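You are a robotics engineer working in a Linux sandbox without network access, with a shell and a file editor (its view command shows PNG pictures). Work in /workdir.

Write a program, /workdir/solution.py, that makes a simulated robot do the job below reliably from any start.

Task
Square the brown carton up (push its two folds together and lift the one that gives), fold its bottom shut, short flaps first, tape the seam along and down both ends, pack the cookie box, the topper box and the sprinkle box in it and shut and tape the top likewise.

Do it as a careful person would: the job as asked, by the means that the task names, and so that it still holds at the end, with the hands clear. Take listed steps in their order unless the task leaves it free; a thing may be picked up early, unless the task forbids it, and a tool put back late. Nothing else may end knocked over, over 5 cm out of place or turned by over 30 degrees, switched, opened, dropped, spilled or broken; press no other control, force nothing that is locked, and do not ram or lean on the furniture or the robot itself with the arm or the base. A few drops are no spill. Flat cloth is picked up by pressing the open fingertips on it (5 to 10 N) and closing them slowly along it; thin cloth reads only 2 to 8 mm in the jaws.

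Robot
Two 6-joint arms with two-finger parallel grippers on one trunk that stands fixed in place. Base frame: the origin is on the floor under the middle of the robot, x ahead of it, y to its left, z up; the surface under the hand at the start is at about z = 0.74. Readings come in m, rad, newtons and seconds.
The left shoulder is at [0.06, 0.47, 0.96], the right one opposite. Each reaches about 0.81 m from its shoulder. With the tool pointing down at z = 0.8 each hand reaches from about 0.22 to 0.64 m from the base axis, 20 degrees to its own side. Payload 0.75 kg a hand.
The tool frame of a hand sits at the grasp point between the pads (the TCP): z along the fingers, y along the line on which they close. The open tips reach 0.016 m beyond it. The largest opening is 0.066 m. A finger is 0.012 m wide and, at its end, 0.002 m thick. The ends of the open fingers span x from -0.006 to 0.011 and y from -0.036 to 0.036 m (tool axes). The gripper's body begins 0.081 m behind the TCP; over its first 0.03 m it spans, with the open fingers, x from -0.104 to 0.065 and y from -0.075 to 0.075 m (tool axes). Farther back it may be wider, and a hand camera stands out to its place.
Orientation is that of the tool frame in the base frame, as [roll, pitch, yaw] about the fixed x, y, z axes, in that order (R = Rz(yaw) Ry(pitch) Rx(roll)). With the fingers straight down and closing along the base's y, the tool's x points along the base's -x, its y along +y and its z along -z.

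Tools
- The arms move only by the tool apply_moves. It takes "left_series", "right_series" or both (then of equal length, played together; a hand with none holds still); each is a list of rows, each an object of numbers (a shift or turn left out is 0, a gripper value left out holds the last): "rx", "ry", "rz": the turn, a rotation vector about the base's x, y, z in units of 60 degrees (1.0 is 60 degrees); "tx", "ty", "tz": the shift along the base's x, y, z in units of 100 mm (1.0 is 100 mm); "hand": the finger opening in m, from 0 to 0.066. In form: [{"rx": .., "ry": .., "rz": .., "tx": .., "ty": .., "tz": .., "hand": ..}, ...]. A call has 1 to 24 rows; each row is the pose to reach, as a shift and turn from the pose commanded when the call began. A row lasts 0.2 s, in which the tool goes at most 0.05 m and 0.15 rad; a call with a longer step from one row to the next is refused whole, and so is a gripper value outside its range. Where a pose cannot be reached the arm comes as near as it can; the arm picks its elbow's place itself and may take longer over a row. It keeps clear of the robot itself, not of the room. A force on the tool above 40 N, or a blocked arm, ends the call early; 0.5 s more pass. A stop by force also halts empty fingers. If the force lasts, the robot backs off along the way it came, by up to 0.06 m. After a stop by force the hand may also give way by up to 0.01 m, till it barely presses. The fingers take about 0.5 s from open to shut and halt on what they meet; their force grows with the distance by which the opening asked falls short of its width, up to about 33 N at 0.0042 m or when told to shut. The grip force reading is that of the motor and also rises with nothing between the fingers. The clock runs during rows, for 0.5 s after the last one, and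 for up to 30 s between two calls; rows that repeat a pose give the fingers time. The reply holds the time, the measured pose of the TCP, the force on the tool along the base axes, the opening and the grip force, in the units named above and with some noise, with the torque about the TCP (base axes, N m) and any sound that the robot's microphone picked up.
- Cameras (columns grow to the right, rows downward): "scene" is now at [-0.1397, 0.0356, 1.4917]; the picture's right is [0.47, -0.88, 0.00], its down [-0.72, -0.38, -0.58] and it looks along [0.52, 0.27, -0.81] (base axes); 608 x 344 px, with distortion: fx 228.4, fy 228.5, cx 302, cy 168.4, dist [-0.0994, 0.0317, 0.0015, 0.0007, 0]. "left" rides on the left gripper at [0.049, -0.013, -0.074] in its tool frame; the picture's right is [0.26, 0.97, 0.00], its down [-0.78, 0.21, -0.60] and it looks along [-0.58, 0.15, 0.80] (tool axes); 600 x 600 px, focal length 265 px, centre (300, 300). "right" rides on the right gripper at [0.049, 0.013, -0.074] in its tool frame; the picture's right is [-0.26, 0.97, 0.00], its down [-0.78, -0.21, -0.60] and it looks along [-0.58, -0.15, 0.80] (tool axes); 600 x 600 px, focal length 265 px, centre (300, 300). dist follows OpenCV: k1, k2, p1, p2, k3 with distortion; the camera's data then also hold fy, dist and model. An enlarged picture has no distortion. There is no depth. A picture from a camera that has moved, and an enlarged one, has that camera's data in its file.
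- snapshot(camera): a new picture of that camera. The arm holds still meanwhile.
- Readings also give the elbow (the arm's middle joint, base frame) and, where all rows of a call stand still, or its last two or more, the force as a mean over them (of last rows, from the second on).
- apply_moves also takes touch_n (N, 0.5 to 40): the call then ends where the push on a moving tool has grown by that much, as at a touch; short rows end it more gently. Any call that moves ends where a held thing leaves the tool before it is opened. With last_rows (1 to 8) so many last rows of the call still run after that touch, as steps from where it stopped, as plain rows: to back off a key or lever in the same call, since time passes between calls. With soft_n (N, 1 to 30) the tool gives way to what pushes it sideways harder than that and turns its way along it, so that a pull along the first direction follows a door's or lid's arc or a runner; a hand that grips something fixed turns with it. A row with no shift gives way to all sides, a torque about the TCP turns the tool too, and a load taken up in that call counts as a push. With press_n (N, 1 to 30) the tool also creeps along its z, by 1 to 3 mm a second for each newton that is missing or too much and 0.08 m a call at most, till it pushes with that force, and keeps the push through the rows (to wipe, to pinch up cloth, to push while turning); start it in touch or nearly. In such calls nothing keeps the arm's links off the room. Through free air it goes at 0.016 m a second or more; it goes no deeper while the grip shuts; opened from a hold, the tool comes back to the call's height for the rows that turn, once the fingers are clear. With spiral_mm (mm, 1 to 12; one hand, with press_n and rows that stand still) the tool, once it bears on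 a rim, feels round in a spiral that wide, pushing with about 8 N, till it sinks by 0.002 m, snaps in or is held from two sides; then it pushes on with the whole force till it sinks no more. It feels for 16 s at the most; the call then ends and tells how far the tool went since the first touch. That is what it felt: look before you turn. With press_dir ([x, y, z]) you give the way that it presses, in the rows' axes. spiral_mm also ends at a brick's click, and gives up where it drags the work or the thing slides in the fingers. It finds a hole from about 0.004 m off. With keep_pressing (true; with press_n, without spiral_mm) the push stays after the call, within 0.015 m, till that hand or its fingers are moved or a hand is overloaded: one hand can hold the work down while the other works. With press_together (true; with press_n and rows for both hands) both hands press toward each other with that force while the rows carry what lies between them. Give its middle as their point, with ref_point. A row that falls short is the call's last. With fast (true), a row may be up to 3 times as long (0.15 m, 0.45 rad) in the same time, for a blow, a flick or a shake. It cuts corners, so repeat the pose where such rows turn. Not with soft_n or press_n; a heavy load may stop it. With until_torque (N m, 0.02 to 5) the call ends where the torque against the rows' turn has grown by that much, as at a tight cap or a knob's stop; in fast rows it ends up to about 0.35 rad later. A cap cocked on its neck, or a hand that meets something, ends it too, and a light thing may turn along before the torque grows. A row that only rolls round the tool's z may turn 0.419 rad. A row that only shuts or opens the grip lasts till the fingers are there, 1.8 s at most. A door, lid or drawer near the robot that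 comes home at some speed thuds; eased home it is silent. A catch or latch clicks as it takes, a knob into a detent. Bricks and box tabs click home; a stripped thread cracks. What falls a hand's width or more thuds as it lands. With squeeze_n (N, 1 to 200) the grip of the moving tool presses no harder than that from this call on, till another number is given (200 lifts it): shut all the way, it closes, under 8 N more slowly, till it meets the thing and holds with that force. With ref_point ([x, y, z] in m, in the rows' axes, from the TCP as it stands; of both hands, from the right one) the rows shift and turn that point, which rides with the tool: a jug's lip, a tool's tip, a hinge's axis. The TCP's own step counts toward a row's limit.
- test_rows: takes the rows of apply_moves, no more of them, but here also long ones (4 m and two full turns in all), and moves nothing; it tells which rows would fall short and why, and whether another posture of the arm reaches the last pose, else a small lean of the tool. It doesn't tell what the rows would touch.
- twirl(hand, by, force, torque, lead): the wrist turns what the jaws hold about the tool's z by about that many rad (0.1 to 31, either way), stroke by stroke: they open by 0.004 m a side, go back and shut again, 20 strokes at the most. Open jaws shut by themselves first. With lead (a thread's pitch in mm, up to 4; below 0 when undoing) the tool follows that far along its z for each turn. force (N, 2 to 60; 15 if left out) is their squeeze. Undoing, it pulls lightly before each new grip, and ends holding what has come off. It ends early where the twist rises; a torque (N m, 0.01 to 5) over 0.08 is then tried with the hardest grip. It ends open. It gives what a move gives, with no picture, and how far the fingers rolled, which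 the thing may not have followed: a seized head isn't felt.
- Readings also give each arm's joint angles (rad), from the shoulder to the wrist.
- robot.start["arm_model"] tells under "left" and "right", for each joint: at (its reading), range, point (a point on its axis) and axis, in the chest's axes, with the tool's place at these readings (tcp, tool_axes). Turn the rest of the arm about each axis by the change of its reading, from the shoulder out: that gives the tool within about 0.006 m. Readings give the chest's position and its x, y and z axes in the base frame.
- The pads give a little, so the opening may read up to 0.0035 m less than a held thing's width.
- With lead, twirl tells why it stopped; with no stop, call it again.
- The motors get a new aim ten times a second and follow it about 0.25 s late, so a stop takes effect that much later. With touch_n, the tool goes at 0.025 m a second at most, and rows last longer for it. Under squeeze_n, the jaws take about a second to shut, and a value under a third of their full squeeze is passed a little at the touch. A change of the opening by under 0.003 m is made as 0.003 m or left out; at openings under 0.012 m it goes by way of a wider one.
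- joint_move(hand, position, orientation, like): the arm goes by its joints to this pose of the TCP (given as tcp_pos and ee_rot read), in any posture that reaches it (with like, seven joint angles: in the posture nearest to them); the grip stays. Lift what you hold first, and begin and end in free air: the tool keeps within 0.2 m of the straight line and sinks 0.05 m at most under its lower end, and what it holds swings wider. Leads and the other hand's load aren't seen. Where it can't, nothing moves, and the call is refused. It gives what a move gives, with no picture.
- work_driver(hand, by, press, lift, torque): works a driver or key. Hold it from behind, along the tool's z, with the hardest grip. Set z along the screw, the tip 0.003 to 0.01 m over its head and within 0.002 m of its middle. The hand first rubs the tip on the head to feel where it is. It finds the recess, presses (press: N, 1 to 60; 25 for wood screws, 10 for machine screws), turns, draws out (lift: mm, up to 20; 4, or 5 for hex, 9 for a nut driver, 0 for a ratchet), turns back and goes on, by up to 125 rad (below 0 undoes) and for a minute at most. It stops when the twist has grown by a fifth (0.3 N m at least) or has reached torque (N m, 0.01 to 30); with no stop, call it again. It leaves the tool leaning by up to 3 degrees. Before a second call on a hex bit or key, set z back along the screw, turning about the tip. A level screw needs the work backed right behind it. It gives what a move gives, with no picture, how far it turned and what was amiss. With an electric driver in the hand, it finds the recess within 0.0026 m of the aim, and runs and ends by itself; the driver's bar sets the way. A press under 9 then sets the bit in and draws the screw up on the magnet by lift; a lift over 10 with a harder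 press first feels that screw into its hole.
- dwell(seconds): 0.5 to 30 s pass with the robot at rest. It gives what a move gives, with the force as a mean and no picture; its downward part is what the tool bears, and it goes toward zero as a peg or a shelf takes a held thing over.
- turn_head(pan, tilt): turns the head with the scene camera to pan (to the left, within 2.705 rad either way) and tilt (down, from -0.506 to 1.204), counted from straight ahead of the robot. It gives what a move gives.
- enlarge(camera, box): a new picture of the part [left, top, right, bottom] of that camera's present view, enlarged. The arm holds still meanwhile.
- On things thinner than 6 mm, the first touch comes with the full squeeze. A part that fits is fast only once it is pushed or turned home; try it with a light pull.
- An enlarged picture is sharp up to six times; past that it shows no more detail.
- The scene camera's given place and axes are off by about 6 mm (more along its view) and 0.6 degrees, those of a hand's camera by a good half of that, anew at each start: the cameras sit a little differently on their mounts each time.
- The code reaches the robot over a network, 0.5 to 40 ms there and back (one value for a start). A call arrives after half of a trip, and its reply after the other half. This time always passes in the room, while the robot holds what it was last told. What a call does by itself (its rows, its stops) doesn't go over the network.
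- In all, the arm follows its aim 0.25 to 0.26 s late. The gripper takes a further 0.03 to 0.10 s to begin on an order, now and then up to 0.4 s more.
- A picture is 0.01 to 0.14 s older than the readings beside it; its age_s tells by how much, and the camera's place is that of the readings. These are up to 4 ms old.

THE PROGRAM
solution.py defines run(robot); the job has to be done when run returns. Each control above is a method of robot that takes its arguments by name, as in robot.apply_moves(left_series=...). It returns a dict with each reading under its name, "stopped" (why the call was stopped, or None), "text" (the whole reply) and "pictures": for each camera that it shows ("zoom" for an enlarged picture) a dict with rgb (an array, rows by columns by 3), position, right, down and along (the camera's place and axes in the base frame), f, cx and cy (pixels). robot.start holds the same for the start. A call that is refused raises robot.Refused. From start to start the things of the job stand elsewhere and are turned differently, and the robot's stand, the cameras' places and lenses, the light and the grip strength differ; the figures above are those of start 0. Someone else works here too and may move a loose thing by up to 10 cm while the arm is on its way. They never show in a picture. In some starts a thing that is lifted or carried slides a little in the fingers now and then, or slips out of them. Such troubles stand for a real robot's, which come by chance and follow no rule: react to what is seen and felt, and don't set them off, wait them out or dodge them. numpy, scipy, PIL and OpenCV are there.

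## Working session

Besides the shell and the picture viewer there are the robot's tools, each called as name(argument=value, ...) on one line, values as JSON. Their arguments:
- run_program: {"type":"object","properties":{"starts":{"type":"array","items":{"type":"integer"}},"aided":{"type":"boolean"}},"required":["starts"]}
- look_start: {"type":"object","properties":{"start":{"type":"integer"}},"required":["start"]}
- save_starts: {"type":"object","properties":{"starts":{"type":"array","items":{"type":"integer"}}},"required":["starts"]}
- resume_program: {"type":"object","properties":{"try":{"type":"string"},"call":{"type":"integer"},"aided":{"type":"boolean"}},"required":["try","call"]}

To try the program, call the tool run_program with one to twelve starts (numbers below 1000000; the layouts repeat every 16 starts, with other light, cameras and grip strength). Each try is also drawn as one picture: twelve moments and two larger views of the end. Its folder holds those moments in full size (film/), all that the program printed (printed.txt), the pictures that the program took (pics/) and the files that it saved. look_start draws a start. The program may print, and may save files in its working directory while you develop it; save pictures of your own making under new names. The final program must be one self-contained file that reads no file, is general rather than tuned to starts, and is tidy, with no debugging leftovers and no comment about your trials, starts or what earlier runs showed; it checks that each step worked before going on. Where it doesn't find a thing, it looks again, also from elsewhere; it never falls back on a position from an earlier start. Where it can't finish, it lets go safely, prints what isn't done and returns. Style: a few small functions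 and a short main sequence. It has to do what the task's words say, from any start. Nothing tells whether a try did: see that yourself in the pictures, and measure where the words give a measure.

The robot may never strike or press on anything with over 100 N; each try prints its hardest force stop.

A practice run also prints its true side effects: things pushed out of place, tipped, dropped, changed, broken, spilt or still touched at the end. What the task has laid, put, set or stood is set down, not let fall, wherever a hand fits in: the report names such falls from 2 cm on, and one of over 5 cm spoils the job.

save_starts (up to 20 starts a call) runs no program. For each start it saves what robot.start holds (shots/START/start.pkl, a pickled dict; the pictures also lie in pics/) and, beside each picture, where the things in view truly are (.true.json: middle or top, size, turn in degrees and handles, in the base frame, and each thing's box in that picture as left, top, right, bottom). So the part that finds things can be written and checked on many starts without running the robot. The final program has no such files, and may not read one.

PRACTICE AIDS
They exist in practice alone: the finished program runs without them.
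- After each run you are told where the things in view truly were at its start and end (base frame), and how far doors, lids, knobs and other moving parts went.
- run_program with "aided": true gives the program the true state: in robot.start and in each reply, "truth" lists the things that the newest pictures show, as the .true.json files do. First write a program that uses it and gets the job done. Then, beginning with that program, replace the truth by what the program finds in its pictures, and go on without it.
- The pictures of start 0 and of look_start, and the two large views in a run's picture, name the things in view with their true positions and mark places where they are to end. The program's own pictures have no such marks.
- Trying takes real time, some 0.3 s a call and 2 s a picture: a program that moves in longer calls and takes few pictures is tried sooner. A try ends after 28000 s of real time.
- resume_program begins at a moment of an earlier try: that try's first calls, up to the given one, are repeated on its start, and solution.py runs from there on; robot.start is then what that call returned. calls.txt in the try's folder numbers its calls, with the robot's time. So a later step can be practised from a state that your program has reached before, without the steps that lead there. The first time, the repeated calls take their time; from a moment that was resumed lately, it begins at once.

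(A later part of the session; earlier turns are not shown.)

View /workdir/v/a.png

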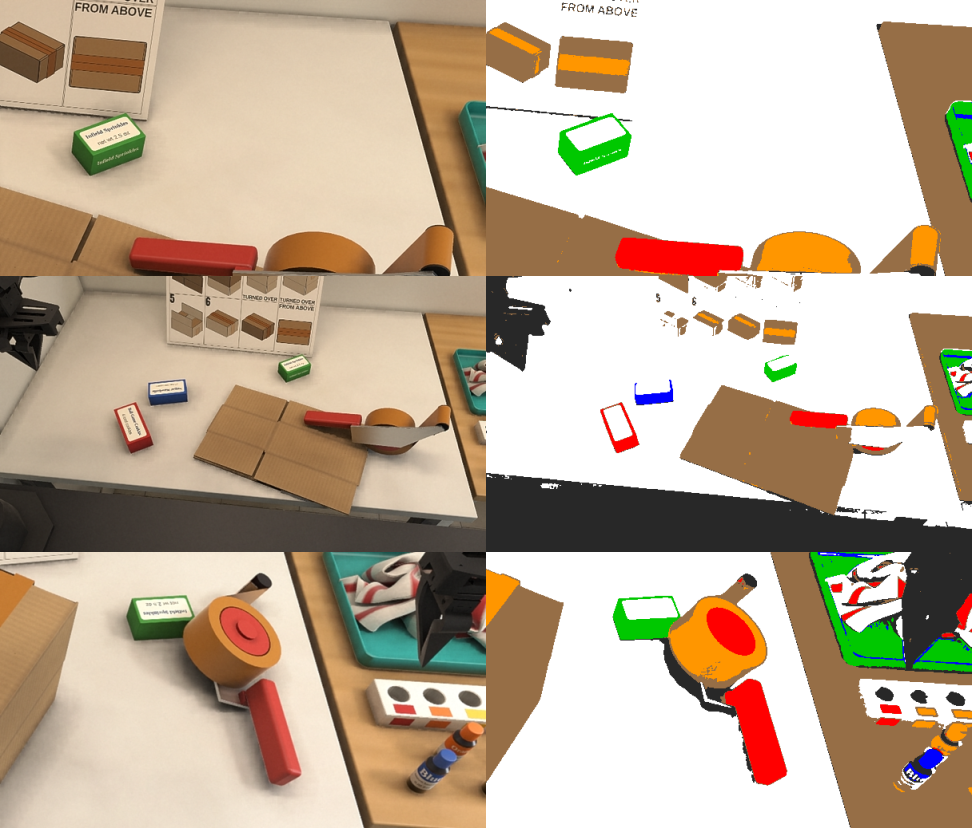

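```bash
cd /workdir; wc -l src/*; cat src/a_core.py
```

```text
  327 src/a_core.py
   22 src/b_things.py
  447 src/c_see.py
  407 src/d_steps.py
  303 src/e_tape.py
  201 src/f_top.py
   60 src/g_main.py
 1767 total
"""Square up a flat carton, shut and tape its bottom, pack three boxes in it, shut and tape its top."""
import re
from collections import namedtuple
from copy import copy
from itertools import chain, product

import cv2
import numpy as np
from scipy.optimize import least_squares
from scipy.spatial.transform import Rotation

X, Y, Z = np.eye(3)
SIDE = {'left': 1, 'right': -1}
TABLE = 0.74


class Trouble(Exception):
    """A step did not go as it should."""


# ---------------------------------------------------------------- geometry (m, degrees)

def vec(*values):
    return np.array(values, float)


def unit(v):
    return v / np.linalg.norm(v)


def sin(degrees):
    return np.sin(np.radians(degrees))


def cos(degrees):
    return np.cos(np.radians(degrees))


def heading(v):
    return np.degrees(np.arctan2(v[1], v[0]))


def wrap(degrees, period=360):
    return (degrees + period / 2) % period - period / 2


def turn(rotvec):
    return cv2.Rodrigues(np.asarray(rotvec, float))[0]


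def rot(axis, degrees):
    return turn(axis * np.radians(degrees))


def rotvec(R):
    return Rotation.from_matrix(R).as_rotvec()


class Spot:
    """An upright frame: a centre and a turn about the vertical; for a thing, also the way that it lies there."""

    def __init__(self, centre, yaw, lie=0):
        self.c, self.yaw, self.R, self.lie = np.array(centre, float), yaw, rot(Z, yaw), lie

    def at(self, x, y, z=0.0):
        return self.c + self.R @ vec(x, y, z)

    def toward(self, other, share):
        return Spot(self.c + share * (other.c - self.c), self.yaw + share * wrap(other.yaw - self.yaw))

    def near(self, other, distance, degrees):
        return np.linalg.norm((other.c - self.c)[:2]) < distance and abs(wrap(other.yaw - self.yaw)) < degrees


# ---------------------------------------------------------------- the arms

SHOULDER = {hand: vec(0.06, 0.47 * side, 0.96) for hand, side in SIDE.items()}
UPPER_ARM, FOREARM, WRIST, CRANK = 0.3059, 0.3, 0.1997, 0.1974
JOINT_RANGE = np.array([[-3.054, 3.054], [-1.815, 1.2217], [0.035, 3.107],
                        [-3.054, 3.054], [-1.8326, 2.199], [-3.054, 3.054]])
STIFFNESS = vec(90, 300, 250, 40, 70, 20)       # N m per rad
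DOWN = np.diag([-1.0, 1.0, -1.0])
FINGERTIP = 0.016
OPEN = 0.066

# A tool pose to reach, with the finger opening and the force and torque that the tool is to exert there.
Way = namedtuple('Way', 'p R gap load', defaults=(None, np.zeros(6)))


def forward(hand, q):
    """Tool position, tool axes and Jacobian at the joint angles q."""
    spin, upper = -SIDE[hand] * Z, UPPER_ARM * vec(np.sin(CRANK), 0, np.cos(CRANK))
    links = ((spin, 0 * Z), (Y, upper), (Y, FOREARM * Z), (spin, 0 * Z), (Y, 0 * Z), (spin, WRIST * Z))
    p, R, joints = SHOULDER[hand], np.eye(3), []
    for angle, (axis, link) in zip(q, links):
        joints.append((p, R @ axis))
        R = R @ turn(axis * angle)
        p = p + R @ link
    points, axes = map(np.array, zip(*joints))
    return p, R, np.hstack([np.cross(axes, p - points), axes]).T


def inverse(hand, p, R):
    """Joint angles for a tool pose: with the wrist bent down, and with it bent the other way."""
    s, wrist = -SIDE[hand], p - WRIST * R[:, 2] - SHOULDER[hand]
    d = min(np.linalg.norm(wrist), UPPER_ARM + FOREARM - 1e-4)
    waist, slope = np.arctan2(wrist[1], wrist[0]), np.arctan2(np.hypot(*wrist[:2]), wrist[2])
    upper = slope - np.arccos((UPPER_ARM ** 2 + d * d - FOREARM ** 2) / (2 * UPPER_ARM * d)) - CRANK
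    fore = slope + np.arccos((FOREARM ** 2 + d * d - UPPER_ARM ** 2) / (2 * FOREARM * d))
    M = (turn(waist * Z) @ turn(fore * Y)).T @ R
    twist, bend, roll = np.arctan2(M[1, 2], M[0, 2]), np.arccos(np.clip(M[2, 2], -1, 1)), np.arctan2(M[2, 1], -M[2, 0])
    arm = [s * waist, upper, fore - upper]
    return (vec(*arm, s * twist, bend, s * roll),
            vec(*arm, s * (twist - np.pi * np.sign(twist)), -bend, s * (roll - np.pi * np.sign(roll))))


def sag_and_friction(q):
    """How far each joint rests off its aim by the arm's weight, and how far it trails by friction."""
    fore = q[1] + q[2]
    tool = np.sin(fore) * np.cos(q[4]) + np.cos(fore) * np.sin(q[4]) * np.cos(q[3])
    sag = vec(0, 0.0162 * np.sin(q[1] + CRANK) + 0.0118 * np.sin(fore) + 0.002 * tool,
              0.0072 * np.sin(fore) + 0.0156 * tool, 0, 0, 0)
    return sag, vec(0.0037, 0, 0.0059, 0.0031, 0.0032, 0.009) + 0.63 * np.abs(sag)


def wrench(force, arm):
    return np.concatenate([force, np.cross(arm, force)])


def tip(point, R, gap=None, push=0 * Z):
    """The way that puts the fingertips on a point, pushing with a force."""
    reach = FINGERTIP * R[:, 2]
    return Way(point - reach, R, gap, wrench(push, reach))


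def moved(way, shift, gap=None):
    """The same way shifted, without its load."""
    return Way(way.p + shift, way.R, way.gap if gap is None else gap)


def between(a, b, share):
    return Way(a.p + share * (b.p - a.p), turn(share * rotvec(b.R @ a.R.T)) @ a.R, b.gap,
               a.load + share * (b.load - a.load))


def radius(hand, point):
    return np.linalg.norm((point - SHOULDER[hand])[:2])


def within_reach(hand, way):
    """The way, drawn towards the shoulder as far as it takes."""
    wrist = way.p - WRIST * way.R[:, 2] - SHOULDER[hand]
    room = np.sqrt(max(0.01, 0.575 ** 2 - wrist[2] ** 2))
    return moved(way, min(0, room / np.hypot(*wrist[:2]) - 1) * wrist * (1, 1, 0))


def outward(hand, point):
    """Tool axes that point down with the camera on the shoulder's side."""
    return rot(Z, heading(point - SHOULDER[hand])) @ DOWN


class Arm:
    """What one arm was told. Its aim leads the wanted pose by sag, friction and the load."""

    def __init__(self, hand, reading):
        self.hand, self.reading, self.offset = hand, reading, np.zeros(6)      # offset: true less read joint angles
        self.reset()

    def joints(self):
        return np.delete(self.reading[self.hand + '_joint angles'], 2)

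    def as_read(self):
        R = Rotation.from_euler('xyz', self.reading[self.hand + '_ee_rot']).as_matrix()
        return Way(vec(*self.reading[self.hand + '_tcp_pos']), R)

    def pose(self):
        read = self.as_read()
        (p, R, _), (true_p, true_R, _) = (forward(self.hand, self.joints() + k * self.offset) for k in (0, 1))
        return Way(read.p + true_p - p, true_R @ R.T @ read.R)

    def fingertip(self):
        now = self.pose()
        return now.p + FINGERTIP * now.R[:, 2]

    def gap(self):
        return self.reading[self.hand + '_grip_width']

    def lag(self):
        return self.want.p - self.pose().p

    def reset(self):
        self.want, self.aim = self.pose(), self.as_read()
        self.q, self.sense = self.joints() + self.offset, np.zeros(6)

    def lead(self, way, q=None):
        if q is None:
            q = min(inverse(self.hand, way.p, way.R), key=lambda other: np.abs(other - self.q).sum())
        self.sense, self.q = np.clip(self.sense + (q - self.q) / 0.003, -1, 1), q
        sag, friction = sag_and_friction(q)
        give = forward(self.hand, q)[2].T @ way.load / STIFFNESS
        return Way(*forward(self.hand, q - self.offset - sag + friction * self.sense + give)[:2])

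    def rows(self, ways):
        """Rows for apply_moves through closely spaced ways."""
        start, rows, self.aims = self.aim, [], []
        for way in ways:
            goal = self.lead(way)
            shift, twist = goal.p - self.aim.p, rotvec(goal.R @ self.aim.R.T)
            self.aim = Way(self.aim.p + shift * min(1, 0.0495 / (np.linalg.norm(shift) + 1e-9)),
                           turn(twist * min(1, 0.148 / (np.linalg.norm(twist) + 1e-9))) @ self.aim.R)
            self.aims.append(self.aim)
            values = [*(self.aim.p - start.p) * 10, *rotvec(self.aim.R @ start.R.T) / np.radians(60)]
            rows.append(dict(zip(('tx', 'ty', 'tz', 'rx', 'ry', 'rz'), map(float, values))))
            if way.gap is not None:
                rows[-1]['hand'] = float(way.gap)
        self.want = ways[-1]
        return rows

    def ended(self, row, way, short):
        """The rows ended early, at this way or short of it by a distance."""
        self.want, self.aim = way, self.aims[row - 1]
        self.aim = moved(self.aim, -short * unit(self.lag()))

    def learn(self):
        """After a move through free air, take most of the remaining error into the next aims."""
        now = self.pose()
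        self.aim = Way(self.aim.p - 0.6 * self.lag(), turn(0.4 * rotvec(now.R @ self.want.R.T)) @ self.aim.R)


class Bench:
    """The robot and what it knows about the table."""

    def __init__(self, robot):
        self.robot, self.heard, self.tries = robot, '', 0
        self.at, self.mount = {}, {camera: np.zeros(6) for camera in ('scene', *SIDE)}
        self.splay = 0              # how far the long top flaps stand outwards
        self.holding = False        # whether the left hand holds the flaps shut
        self.put_down = None        # how to put down what a hand carries
        self.arm = {hand: Arm(hand, robot.start) for hand in SIDE}

    def call(self, tool, **arguments):
        reply = getattr(self.robot, tool)(**arguments)
        if 'left_tcp_pos' in reply:
            self.heard += str(reply.get('heard') or '')
            for arm in self.arm.values():
                arm.reading = reply
        if reply['stopped']:
            for hand, arm in self.arm.items():
                if hand in (*re.findall('left|right', reply['stopped']), arguments.get('hand')) or hand + '_series' in arguments:
                    arm.reset()
            if 'left the tool' in reply['stopped']:
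                self.put_down = None
            raise Trouble(reply['stopped'])
        return reply

    def play(self, steps, **options):
        """Play closely spaced ways for each hand named. A row that falls short ends a call, and the rest then follows."""
        while count := min(24, len(next(iter(steps.values())))):
            reply = self.call('apply_moves', **options,
                              **{hand + '_series': self.arm[hand].rows(line[:count]) for hand, line in steps.items()})
            short = {key.split()[0]: re.findall(r'row (\d+): .*?short by ([0-9.]+) m', str(text))[-1]
                     for key, text in reply.items() if 'out of reach' in key and 'short by' in str(text)}
            if short:
                count = max(int(row) for row, _ in short.values())
                for hand, line in steps.items():
                    self.arm[hand].ended(count, line[count - 1], float(short.get(hand, (0, 0))[1]))
                if max(float(distance) for _, distance in short.values()) > 0.015:
                    for hand in short:
                        self.arm[hand].want = self.arm[hand].pose()
                    raise Trouble('a hand does not reach its place')
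            steps = {hand: line[count:] for hand, line in steps.items()}

    def move(self, ways, speed=0.2, hold=0, touching=False):
        """Play one list of ways for each hand named, in step with one another."""
        steps = {hand: [self.arm[hand].want] for hand in ways}
        for goals in zip(*ways.values()):
            legs = [(steps[hand][-1], goal) for hand, goal in zip(ways, goals)]
            count = max(max(np.linalg.norm(b.p - a.p) / (0.2 * speed), np.linalg.norm(rotvec(b.R @ a.R.T)) / 0.125,
                            np.linalg.norm((b.load - a.load)[:3]) / 4) for a, b in legs)
            count = max(1, int(np.ceil(count - 1e-6)))
            for hand, (a, b) in zip(ways, legs):
                steps[hand] += [between(a, b, (k + 1) / count) for k in range(count)]
        self.heard = ''
        self.play({hand: line[1:] + line[-1:] * hold for hand, line in steps.items()})
        if not touching:
            for hand in ways:
                self.arm[hand].learn()

    def go(self, hand, *ways, **how):
        self.move({hand: ways}, **how)

    def expect_near(self, distance, trouble, *hands):
        if any(np.linalg.norm(self.arm[hand].lag()) > distance for hand in hands or SIDE):
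            raise Trouble(trouble)

    def both(self, ways_of, **how):
        self.move({hand: ways_of(hand) for hand in SIDE}, **how)

    def braced(self, hand, *ways, share=1.0, **how):
        """Move one hand while the other, where it is, takes up a share of the level part of the push."""
        other = min(SIDE, key=hand.__eq__)
        still = self.arm[other].want
        self.move({hand: ways, other: [still._replace(load=vec(*-share * way.load[:2], *still.load[2:])) for way in ways]},
                  touching=True, **how)

    def grip(self, hand, gap, squeeze=200):
        self.play({hand: [self.arm[hand].want._replace(gap=gap)] * (3 if squeeze > 100 else 12)}, squeeze_n=squeeze)

    def jump(self, hand, way, wrist_up=False):
        """Go by the joints, which may change the way that the wrist is bent."""
        q, arm = inverse(hand, way.p, way.R)[wrist_up], self.arm[hand]
        aim = copy(arm).lead(way, q)
        self.call('joint_move', hand=hand, position=aim.p.tolist(), like=np.insert(q, 2, 0).tolist(),
                  orientation=Rotation.from_matrix(aim.R).as_euler('xyz').tolist())
        arm.want, arm.aim = way, arm.lead(way, q)

    def lift(self, height, hand):
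        self.go(hand, within_reach(hand, moved(self.arm[hand].want, height * Z)))

    def park(self, *hands):
        """Take hands that are clear of the work out of the scene camera's view."""
        ways = {hand: [Way(vec(0.3, 0.4 * SIDE[hand], 1.04), DOWN)] for hand in hands or SIDE}
        for hand in list(ways):
            if self.arm[hand].q[4] < 0 or abs(self.arm[hand].q[3]) > 1.7:
                self.jump(hand, *ways.pop(hand))
        if ways:
            self.move(ways)
```

```bash
cd /workdir; cat src/b_things.py src/c_see.py
```

```text
# ---------------------------------------------------------------- the things

# The carton's frame has its origin in the middle of the walls and x along the seam, away from the robot.
HALF_LENGTH, HALF_WIDTH, FLAP = 0.1115, 0.0765, 0.076
END, LID = 0.1133, 0.05                         # outer face of an end wall, and of the shut flaps
SHORT_HINGE, LONG_HINGE = 0.0445, 0.048
ON_BOTTOM, ON_FLAPS, ON_SIDE, ON_END = TABLE + vec(LID, 0.124, 0.0785, END)
FLAT_HALF = vec(0.124, 0.185)                   # flat: x towards the top flaps, the folds at either end of y
FLAT_TOP = 0.0115
BOXES = {'cookie box': vec(0.115, 0.056, 0.038), 'topper box': vec(0.095, 0.05, 0.034),
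         'sprinkle box': vec(0.075, 0.046, 0.036)}

# The gun's frame, as it lies on its side: x from the handle to the nose.
GUN_OUTLINE = ((-0.033, 0), (0.125, 0.065)), ((0.12, -0.035), (0.04, 0.035))      # two rectangles: middle, half sizes
GUN_HEIGHT, HANDLE_END = 0.029, vec(-0.125, -0.017, 0)
ON_ITS_SIDE, UPSIDE_DOWN, ON_ITS_EDGE = range(3)
ROLLER, ROLLER_RADIUS = vec(0.1415, -0.0505, 0), 0.012
ROLL, ROLL_RADIUS = vec(0.033, 0.009, 0), 0.0535
GUN_GRIP = Way(vec(-0.04, -0.017, -0.009), DOWN @ rot(Z, 180))
GUN_WEIGHT, GUN_MIDDLE = 2.8, vec(0.04, -0.005, 0)


# ---------------------------------------------------------------- pictures

# Tints as the logarithms of red and of blue over green, against the white of the table.
WHITE, CARD, TAPE, RED, BLUE, GREEN, DARK = range(7)
TINTS = np.array([(0, 0), (0.2, -0.3), (0.42, -0.75), (0.85, -0.1), (-0.3, 0.45), (-0.42, -0.55)], np.float32)
BOX_COLOURS = dict(zip(BOXES, (RED, BLUE, GREEN)))
BROWN = (CARD, TAPE)


class Camera:
    """The camera of a picture, whose mount is off by a turn and a shift."""

    def __init__(self, picture, mount):
        axes = np.array([picture[key] for key in ('right', 'down', 'along')])
        self.axes, self.position = turn(mount[:3]) @ axes, picture['position'] + mount[3:] @ axes
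        self.focus, self.middle = vec(picture['f'], picture.get('fy', picture['f'])), vec(picture['cx'], picture['cy']) - 0.5
        self.picture, self.size = picture, vec(*picture['rgb'].shape[1::-1])

    def pixels(self, points):
        local = (np.reshape(points, (-1, 3)) - self.position) @ self.axes.T
        flat = local[:, :2] / np.maximum(local[:, 2:], 0.01)
        if 'dist' in self.picture:
            flat = cv2.projectPoints(np.insert(flat, 2, 1, 1), 0 * Z, 0 * Z, np.eye(3), vec(*self.picture['dist']))[0][:, 0]
        return flat * self.focus + self.middle

    def shows(self, point):
        return np.all(np.abs(self.pixels(point) / self.size - 0.5) < 0.5)

    def per_metre(self, point):
        return self.focus[0] / ((point - self.position) @ self.axes[2])


class View(Camera):
    """A picture with its pixels sorted by colour."""

    def __init__(self, picture, mount):
        super().__init__(picture, mount)
        rgb = cv2.GaussianBlur(picture['rgb'].astype(np.float32), (0, 0), 0.6)
        logs, unclipped = np.log(rgb + 3), rgb.max(-1) < 250
        logs -= np.median(logs[unclipped & (rgb[..., 2] >= np.percentile(rgb[unclipped, 2], 85))], 0)
        self.light, self.tint = logs[..., 1], logs[..., ::2] - logs[..., 1:2]
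        self.colour = np.argmin(np.square(self.tint[:, :, None] - TINTS).sum(-1), -1)
        self.colour[(self.colour == WHITE) & (self.light < -0.85)] = DARK
        self.colour[rgb[..., 1] > 240] = WHITE
        slope = np.linalg.norm(np.gradient(cv2.GaussianBlur(np.log(rgb + 15), (0, 0), 0.8), axis=(0, 1)), axis=(0, 3))
        self.edges = (np.tanh(slope / 0.08) - 0.3) * (cv2.erode(np.uint8(self.colour == DARK), np.ones((3, 3))) == 0)

    def sample(self, image, points):
        """The image's values at a grid of points."""
        where = self.pixels(points).reshape(*points.shape[:2], 2).astype(np.float32)
        return cv2.remap(image.astype(np.float32), where, None, cv2.INTER_LINEAR)

    def paint(self, parts):
        """Draw convex parts (corners, colours) over one another, each with its number."""
        canvas = np.zeros(self.colour.shape, np.uint8)
        for number, (corners, _) in enumerate(parts, 1):
            hull = cv2.convexHull((np.clip(self.pixels(corners), -2000, 2000) * 16).round().astype(np.int32))
            cv2.fillConvexPoly(canvas, hull, number, shift=4)
        return canvas

    def hide(self, parts):
        self.colour[cv2.dilate(self.paint(parts), np.ones((9, 9))) > 0] = DARK

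    def fit(self, model, guesses, steps, hiding=(DARK,), edges=0, held_back=0):
        """The values for which the model's parts best cover their colours, and how well they do, from 0 to 1.

        `edges` weighs how well their outlines lie on edges, `held_back` how near the values stay to the first guess.
        """
        votes = np.array([np.select([np.isin(self.colour, colours), np.isin(self.colour, hiding)], [1, 0], -1) * bool(colours)
                          for _, colours in [(None, ()), *model(*guesses[0])]], np.int8)

        def cover(canvas, window=np.s_[:, :]):
            return np.take_along_axis(votes[:, window[0], window[1]], canvas[window][None], 0)[0]

        def score(values):
            canvas = self.paint(model(*values))
            left, top, width, height = cv2.boundingRect(canvas)
            window = np.s_[max(0, top - 1):top + height + 1, max(0, left - 1):left + width + 1]
            total = cover(canvas, window).sum() - np.sum(np.square(np.subtract(values, guesses[0]) / steps) * held_back)
            if edges:
                total += edges * self.edges[window][cv2.morphologyEx(canvas[window], cv2.MORPH_GRADIENT, np.ones((3, 3))) > 0].sum()
            return total

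        rough = max((climb(score, guess, steps, (2, 1, 0.5)) for guess in guesses), key=score)
        best = climb(score, rough, steps, (1, 0.5, 0.25, 0.12, 0.06))
        canvas = self.paint(model(*best))
        inside = cover(canvas)[votes.any((1, 2))[canvas]]
        rim = votes[1][(cv2.dilate(canvas, np.ones((11, 11))) > 0) & (cv2.dilate(canvas, np.ones((5, 5))) == 0)]
        return best, (inside > 0).sum() / max(1, (inside != 0).sum(), 0.4 * len(inside)) - (rim > 0).sum() / max(1, len(rim))


def climb(score, start, steps, scales):
    """Pattern search along each value, and along mixtures of them."""
    values, top = np.array(start, float), score(start)
    mixtures = np.random.default_rng(0).normal(0, 0.7, (len(scales), 2 * len(steps), len(steps)))
    for scale, mixture in zip(scales, mixtures):
        for _ in range(12):
            before = top
            for move in np.vstack([np.eye(len(steps)), mixture]) * steps * scale:
                for other in (values + move, values - move):
                    if (value := score(other)) > top:
                        values, top = other, value
                        break
            if top == before:
                break
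    return values


def grid(xs, ys, z):
    return np.stack(np.broadcast_arrays(xs[:, None], ys, z), -1)


def block(low, high):
    return np.array([(x, y, z) for x in (low[0], high[0]) for y in (low[1], high[1]) for z in (low[2], high[2])], float)


def drum(middle, size, low, high):
    return np.array([vec(*middle[:2], z) + size * vec(cos(a), sin(a), 0) for a in range(0, 360, 20) for z in (low, high)])


def placed(parts, centre, R):
    return [(centre + corners @ R.T, colours) for corners, colours in parts]


def standing(parts, height):
    """The model of a thing that stands with its origin at a height, by x, y and its turn."""
    return lambda x, y, yaw: placed(parts, vec(x, y, height), rot(Z, yaw))


# ---------------------------------------------------------------- what the things look like

def box_parts(name):
    half = BOXES[name] / 2
    label = half * (0.88, 0.82, 1)
    return [(block(-half, half), (BOX_COLOURS[name],)), (block(label * (-1, -1, 1), label), ())]


FLAT_PARTS = [(block((*-FLAT_HALF, 0), (*FLAT_HALF, FLAT_TOP - 0.002)), BROWN)]
HANDLE_PART = block((-0.153, -0.028, -0.02), (-0.028, -0.006, 0.02)), (RED,)
PLATE = np.array([(-0.044, -0.036, 0.028), (-0.044, 0.022, 0.028), (0.066, 0.028, 0.028), (0.148, -0.04, 0.028), (0.144, -0.051, 0.028)])
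STRAND = np.array([(*end, z) for end in ((0.08, 0.035), (0.131, -0.0565)) for z in (-0.025, 0.025)])
HELD_GUN_PARTS = [HANDLE_PART, (STRAND, (TAPE,)), (drum(ROLLER, ROLLER_RADIUS, -0.025, 0.025), (TAPE,)),
                  (drum(ROLLER, ROLLER_RADIUS, 0.025, 0.025), (DARK, CARD)), (drum(ROLL, ROLL_RADIUS, -0.025, 0.025), (TAPE,)),
                  (drum(ROLL, ROLL_RADIUS, 0.025, 0.025), (CARD, WHITE)), (drum(ROLL, 0.038, 0.025, 0.025), (RED,))]


def gun_parts(lie):
    """The gun as seen from above. Upside down, a plate hides most of the roll; on its edge, the red hub does not show."""
    parts = [(drum(ROLL, ROLL_RADIUS, -0.025, 0.025), (TAPE,)), HANDLE_PART, (drum(ROLL, ROLL_RADIUS, 0.025, 0.025), (TAPE,)),
             (drum(ROLL, 0.038, 0.025, 0.025) * (lie != ON_ITS_EDGE), (RED,)), (PLATE * (lie == UPSIDE_DOWN), ())]
    return placed(parts, 0.017 * Z * (lie == ON_ITS_EDGE), (np.eye(3), np.diag([1, -1, 1]), rot(Y, -6.7) @ rot(X, 90))[lie])


def carton_parts(low, high, skew, flaps=()):
    """The walls from one height to another, out of square by an angle, and flaps (outward, angle) on them."""
    shear = np.array([[1, sin(skew), 0], [0, cos(skew), 0], [0, 0, 1]])
    parts = [block((-END, -HALF_WIDTH - 0.002, low), (END, HALF_WIDTH + 0.002, high))]
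    for out, angle in flaps:
        half = HALF_WIDTH - 0.004 if out[0] else HALF_LENGTH - 0.002
        parts.append(np.array([on_flap(Spot(0 * Z, 0), out, angle, rho, off, along) for rho in (0, FLAP)
                               for off in (-0.002, 0.002) for along in (-half, half)]))
    return [(corners @ shear.T, BROWN) for corners in parts]


# For each thing: its parts by the way it lies, the height of its origin, the colours that give it away, its size, what may hide it.
LOOKS = {'gun': (list(map(gun_parts, range(3))), TABLE + GUN_HEIGHT, (TAPE,), 0.1, (DARK, CARD)),
         'flat': ([FLAT_PARTS], TABLE, (CARD,), 0.17, (DARK,)),
         **{name: ([box_parts(name)], TABLE + size[2] / 2, (BOX_COLOURS[name],), 0.07, (DARK, *BROWN)) for name, size in BOXES.items()}}
TIPS = LONG_HINGE + FLAP
# For each state: the height of the carton's middle, how it is tipped over, and its parts by skew and by flap angles.
SHAPES = {
    'tube': (None, rot(X, 90), lambda skew, *_: carton_parts(-TIPS, TIPS, skew)),
    'open': (ON_FLAPS, np.eye(3), lambda skew, *_: carton_parts(-TIPS, TIPS, skew)),
    'tucked': (ON_FLAPS, np.eye(3), lambda skew, a, b: carton_parts(-TIPS, LONG_HINGE, skew, ((Y, a), (-Y, b)))),
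    'bottom shut': (ON_FLAPS, np.eye(3), lambda skew, *_: carton_parts(-TIPS, LID, skew)),
    'on end': (ON_END, rot(Y, -90), lambda *_: carton_parts(-LID, TIPS, 0)),
    'upright': (ON_BOTTOM, np.eye(3), lambda _, a, b: carton_parts(-LID, LONG_HINGE, 0, ((Y, a), (-Y, b), (X, 0), (-X, 0)))),
    'top shut': (ON_BOTTOM, np.eye(3), lambda *_: carton_parts(-LID, LID, 0)),
}


def carton_model(state):
    height, tipped, parts = SHAPES[state]

    def model(x, y, yaw, skew, a, b):
        z = height or TABLE + 0.002 + HALF_WIDTH * cos(skew)
        return placed(parts(skew, a, b), vec(x, y, z), rot(Z, yaw) @ tipped)

    return model


# ---------------------------------------------------------------- looking

TABLE_MIDDLE, HEAD = vec(0.46, 0.06, TABLE), dict(pan=0.1, tilt=0.95)


def turn_head(b, **aim):
    b.call('turn_head', **aim)
    b.scene = b.call('snapshot', camera='scene')['pictures']['scene']


def scene_view(b, centre, half):
    """An enlarged picture round a point, which shows `half` above and below it."""
    camera = Camera(b.scene, b.mount['scene'])
    middle, reach = camera.pixels(centre)[0], half * camera.per_metre(centre) * camera.size / camera.size[1]
    box = [*np.maximum(0, middle - reach), *np.minimum(camera.size, middle + reach)]
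    return View(b.call('enlarge', camera='scene', box=list(map(int, box)))['pictures']['zoom'], b.mount['scene'])


def hand_view(b, hand):
    picture, read, true = b.call('snapshot', camera=hand)['pictures'][hand], b.arm[hand].as_read(), b.arm[hand].pose()
    R = true.R @ read.R.T
    return View({**picture, 'position': true.p + R @ (picture['position'] - read.p),
                 **{key: R @ picture[key] for key in ('right', 'down', 'along')}}, b.mount[hand])


def views(b, centre, half):
    """One look after another: close round a point, at the whole table, from the hands, with the head turned."""
    yield scene_view(b, centre, half)
    yield scene_view(b, TABLE_MIDDLE, 0.33)
    for hand in sorted(SIDE, key=lambda hand: radius(hand, centre)):
        yield hand_view(b, hand)
    for pan in (0.6, -0.4):
        turn_head(b, **{**HEAD, 'pan': pan})
        view = scene_view(b, TABLE_MIDDLE, 0.4)
        turn_head(b, **HEAD)
        yield view


def likely_places(b, view, colours, size, height):
    """The three places on the work table where the colours fill a square of this size best."""
    points = grid(np.arange(0.2, 0.78, 0.004), np.arange(b.right_end, 0.6, 0.004), height)
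    share = cv2.GaussianBlur(view.sample(np.isin(view.colour, colours), points), (0, 0), size / 0.012)
    for _ in range(3):
        place = points.reshape(-1, 3)[np.argmax(share)]
        share[np.linalg.norm(points - place, axis=-1) < size] = 0
        yield place


def match(b, view, name):
    """Where a box, the gun or the flat carton is in this view, or None."""
    lies, height, colours, size, hiding = LOOKS[name]
    if name in BOXES and (gun := b.at.get('gun')):
        view.hide(placed(gun_parts(gun.lie), gun.c, gun.R))
    if name == 'gun' and (carton := b.at.get('carton')):
        view.hide(placed(carton_parts(-LID, LID, 0), carton.c, carton.R))

    def model(x, y, yaw, lie):
        return standing(lies[round(lie)], height)(x, y, yaw)

    known = b.at.get(name)
    kinds = range(len(lies) if known else 1)
    nearby = [(*known.c[:2], known.yaw + yaw, lie) for yaw in (0, -30, 30) for lie in kinds] if known else []
    anywhere = ((*place[:2], yaw, lie) for place in likely_places(b, view, colours, size, height)
                for yaw in range(0, 360 if name == 'gun' else 180, 30) for lie in kinds)
    for guesses, good in ((nearby, 0.78), (chain(nearby, anywhere), 0.62)):
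        if guesses := list(guesses):
            (x, y, yaw, lie), quality = view.fit(model, guesses, (size / 10, size / 10, 7, 1e-9), hiding)
            seen(b, name, (x, y, yaw, round(lie)), quality)
            spot = Spot(vec(x, y, height), wrap(yaw), round(lie))
            if quality > good and view.shows(spot.at(0.03, 0)):
                return bottom_first(view, spot) if name == 'flat' else spot


def bottom_first(view, flat):
    """Turn the flat carton's frame so that its short wall, which the slots between the flaps mark off, is on the left."""
    def darkness(y):
        along = np.concatenate([np.linspace(0.06, 0.115, 12) * side for side in (-1, 1)])
        return view.sample(view.light, flat.c + grid(along, y + np.linspace(-0.01, 0.01, 21), FLAT_TOP) @ flat.R.T).min(1).mean()

    return flat if darkness(0.035) < darkness(-0.035) else Spot(flat.c, wrap(flat.yaw + 180))


def find(b, name, first=None):
    """Look for a box, the gun or the flat carton till it is seen, and keep its place."""
    for view in chain([first] if first else [], views(b, b.at[name].c if name in b.at else TABLE_MIDDLE, LOOKS[name][3] + 0.06)):
        if spot := match(b, view, name):
            b.at[name] = spot
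            return spot
    raise Trouble(f'the {name} is nowhere to be seen')


def look_at_table(b, *names):
    view = scene_view(b, TABLE_MIDDLE, 0.3)
    for name in names:
        find(b, name, view)
    return view


def close_look(b, hand, name):
    """The place of a thing that a hand is about to take, if possible as its own camera sees it; None if it was moved."""
    known = b.at[name]
    for look in (lambda: hand_view(b, hand), lambda: scene_view(b, known.c, 0.16))[name == 'gun':]:
        spot = match(b, look(), name)
        if spot and spot.near(known, 0.018, 10):
            return spot


Sight = namedtuple('Sight', 'state spot skew flaps quality')


def fit_carton(b, view, state, places, turns):
    known = b.at['carton']
    guesses = [(*place[:2], known.yaw + yaw, 0, -b.splay, -b.splay) for place in places for yaw in turns]
    (x, y, yaw, skew, *flaps), quality = view.fit(carton_model(state), guesses, (0.01, 0.01, 4, 4, 8, 8),
                                                 (DARK, RED, BLUE, GREEN), held_back=(0, 0, 0, 5, 5, 5))
    return Sight(state, Spot(vec(x, y, SHAPES[state][0] or ON_SIDE), known.yaw + wrap(yaw - known.yaw, 180)), skew, flaps, quality)


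def find_carton(b, *states):
    """Where the opened carton is, and in which of the states; its turn is taken to be near the one last known."""
    known = b.at['carton'].c
    for view in views(b, known, 0.2):
        for places, turns in (([known], [0]), ([known, *likely_places(b, view, (CARD,), 0.15, known[2])][:3], (0, -45, 45, 90))):
            sight = max((fit_carton(b, view, state, places, turns) for state in states), key=lambda other: other.quality)
            if sight.quality > 0.93:
                break
        seen(b, 'carton', sight, sight.quality)
        if sight.quality > 0.75:
            b.at['carton'] = sight.spot
            return sight
    raise Trouble('the carton is not seen as it should be: ' + ' or '.join(states))


def seen_inside(b, hand, name):
    """Whether the camera of a hand over the open carton sees the box in it."""
    view, carton = hand_view(b, hand), b.at['carton']
    inside = carton.c + grid(np.linspace(-0.1, 0.1, 100), np.linspace(-0.07, 0.07, 70), 0) @ carton.R.T
    share = view.sample(view.colour == BOX_COLOURS[name], inside).mean()
    seen(b, 'inside', share, 0)
    return share > 0.015


def find_roller(b, point, G):
    """The true place and turn of the held gun's roller, which is at the height of the point and near it, turned about as G.

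    The carton's place is brought up to date from the same picture.
    """
    def turned(lean, twist):
        return G @ rot(Z, lean) @ rot(Y, twist)

    def model(x, y, *angles):
        return placed(HELD_GUN_PARTS, vec(x, y, point[2]) - turned(*angles) @ ROLLER, turned(*angles))

    carton, guesses = b.at['carton'], [(*point[:2] + shift, 0, 0) for shift in product((0, -0.015, 0.015), repeat=2)]
    view = scene_view(b, point + G @ (ROLL - ROLLER) * 0.8, 0.16)
    gun, quality = view.fit(model, guesses, (0.005, 0.005, 2, 3), edges=3, held_back=(0, 0, 60, 8))
    seen(b, 'roller', gun, quality)
    if quality < 0.45 or abs(gun[3]) > 25:
        raise Trouble('the gun does not sit in the hand as it should')
    view.hide(model(*gun))
    (x, y, yaw), _ = view.fit(standing(carton_parts(TABLE - carton.c[2], LID, 0), carton.c[2]), [(*carton.c[:2], carton.yaw)],
                              (0.01, 0.01, 3), held_back=(100, 100, 300))
    b.at['carton'] = Spot(vec(x, y, carton.c[2]), yaw)
    return vec(*gun[:2], point[2]), turned(*gun[2:])


def shows_tape(view, carton, lane):
    """Whether at all these points of the seam or a wall the middle is redder and glossier than the card on either side."""
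    def shade(*bands):
        ys = np.concatenate([np.linspace(*band, 8) for band in bands])
        points = carton.c + (lane[:, None] + ys[:, None] * Y) @ carton.R.T
        return np.median(view.sample(view.tint[..., 0] + 0.3 * view.light, points), 1)

    seen(0, 'tape', shade((-0.016, 0.016)) - shade((-0.06, -0.038), (0.038, 0.06)), 0)
    return np.min(shade((-0.016, 0.016)) - shade((-0.06, -0.038), (0.038, 0.06))) > 0.04


# ---------------------------------------------------------------- bringing the arms and the camera to agree

SIGHTINGS = ((0.3, 0.07, 1.04, 20, 90), (0.3, 0.07, 1.04, 70, 90), (0.46, 0.07, 0.88, 70, 90), (0.3, 0.07, 0.87, 25, 50),
             (0.46, 0.27, 0.87, 25, 50), (0.33, 0.24, 0.98, 65, 90))      # fingertip x, y, z; the hand's lean and its heading
SEEN_TIP, TIP_SHIFT = vec(0.006, 0, 0.013), vec(0, 0.0034)      # the tip in the tool's frame; as the hand's own camera sees it
ERROR_SIZES = np.concatenate([[0.007] * 3, [0.004, 0.004, 0.007], *[np.radians([0.7, 0.4, 0.4, 1.6, 1.5, 0.1])] * 2])


def tip_pixel(view, pose):
    """The dark pixel that lies farthest along the shut fingers, or None."""
    point = pose.p + pose.R @ SEEN_TIP
    (expected, behind), scale = view.pixels([point, point - 0.02 * pose.R[:, 2]]), view.per_metre(point)
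    dark = cv2.morphologyEx(np.uint8((view.light < -1) & (view.colour == DARK)), cv2.MORPH_OPEN, np.ones((3, 3)))
    _, patches, sizes, _ = cv2.connectedComponentsWithStats(dark)
    pixels = np.argwhere(dark & (sizes[patches, 4] > (0.025 * scale) ** 2))[:, ::-1]
    pixels, along = pixels[np.linalg.norm(pixels - expected, axis=1) < 0.045 * scale], unit(expected - behind)
    if len(pixels):
        return pixels[pixels @ along > (pixels @ along).max() - 0.002 * scale].mean(0) + 0.002 * scale * along


def calibrate(b):
    """Show the fingertips to the scene camera, and work out how its mount and the arms' joints are off."""
    sightings = []
    for x, y, z, lean, towards in SIGHTINGS:
        b.both(lambda hand: [tip(vec(x, SIDE[hand] * y, z), rot(Z, SIDE[hand] * (towards - 90)) @ rot(X, -SIDE[hand] * lean) @ DOWN, 0)],
               speed=0.24, hold=1)
        view = scene_view(b, vec(x, 0, z), max(0.13, 0.6 * y + 0.04))
        for k, arm in enumerate(b.arm.values()):
            if (pixel := tip_pixel(view, arm.pose())) is not None:
                sightings.append((k, Arm(arm.hand, arm.reading), view.picture, pixel))

    def misses(errors):
        for k, arm, picture, pixel in sightings:
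            arm.offset, camera = errors[6 + 6 * k:12 + 6 * k], Camera(picture, errors[:6])
            pose = arm.pose()
            yield (camera.pixels(pose.p + pose.R @ SEEN_TIP)[0] - pixel) / camera.per_metre(pose.p)

    errors = ERROR_SIZES * least_squares(lambda u: np.concatenate([0.5 * u, *[miss / 0.002 for miss in misses(u * ERROR_SIZES)]]),
                                         0 * ERROR_SIZES, loss='soft_l1', diff_step=None).x
    seen(b, 'calibration', errors, list(misses(errors)))
    if sum(np.linalg.norm(miss) < 0.004 for miss in misses(errors)) < 9:
        raise Trouble('the fingertips are not seen where the arms are')
    b.mount['scene'], b.arm['left'].offset, b.arm['right'].offset = errors.reshape(3, 6)


def calibrate_hands(b):
    """Each hand's camera is off by as much as it sees its fingertips shifted, each wrist as it sees the flat carton turned."""
    flat = b.at['flat']
    b.both(lambda hand: [Way(vec(0.31, 0.02 + 0.12 * SIDE[hand], 1.0), DOWN, 0)], hold=1)
    for hand, arm in b.arm.items():
        view, pose = hand_view(b, hand), arm.pose()
        (_, _, yaw), quality = view.fit(standing(FLAT_PARTS, TABLE), [(*flat.c[:2], flat.yaw)], (0.01, 0.01, 3))
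        seen(b, 'roll', yaw - flat.yaw, quality)
        if (pixel := tip_pixel(view, pose)) is not None:
            shift = (view.pixels(pose.p + pose.R @ SEEN_TIP)[0] - pixel) / view.per_metre(pose.p)
            seen(b, 'tip', shift, 0)
            b.mount[hand][3:5] = (shift - TIP_SHIFT) * (np.linalg.norm(shift - TIP_SHIFT) < 0.012)
        if quality > 0.7 and abs(yaw - flat.yaw) < 10:
            arm.offset[5] -= SIDE[hand] * np.radians(yaw - flat.yaw)


def survey(b):
    """Get the arms and the cameras to agree, and find the things and the table's near edge."""
    turn_head(b, **HEAD)
    b.park()
    calibrate(b)
    b.park()
    b.right_end = -0.5
    view = look_at_table(b, 'gun')
    b.gun_home, b.right_end = b.at['gun'], b.at['gun'].c[1] - 0.11
    for name in ('flat', *BOXES):
        find(b, name, view)
    xs = np.arange(0.34, 0.15, -0.004)
    dark = view.sample(view.colour == DARK, grid(xs, np.arange(-0.25, 0.4, 0.005), TABLE)).mean(1)
    b.edge = xs[np.argmax(np.append(dark[:-1] > 0.35, True))]
    calibrate_hands(b)
    b.park()
```

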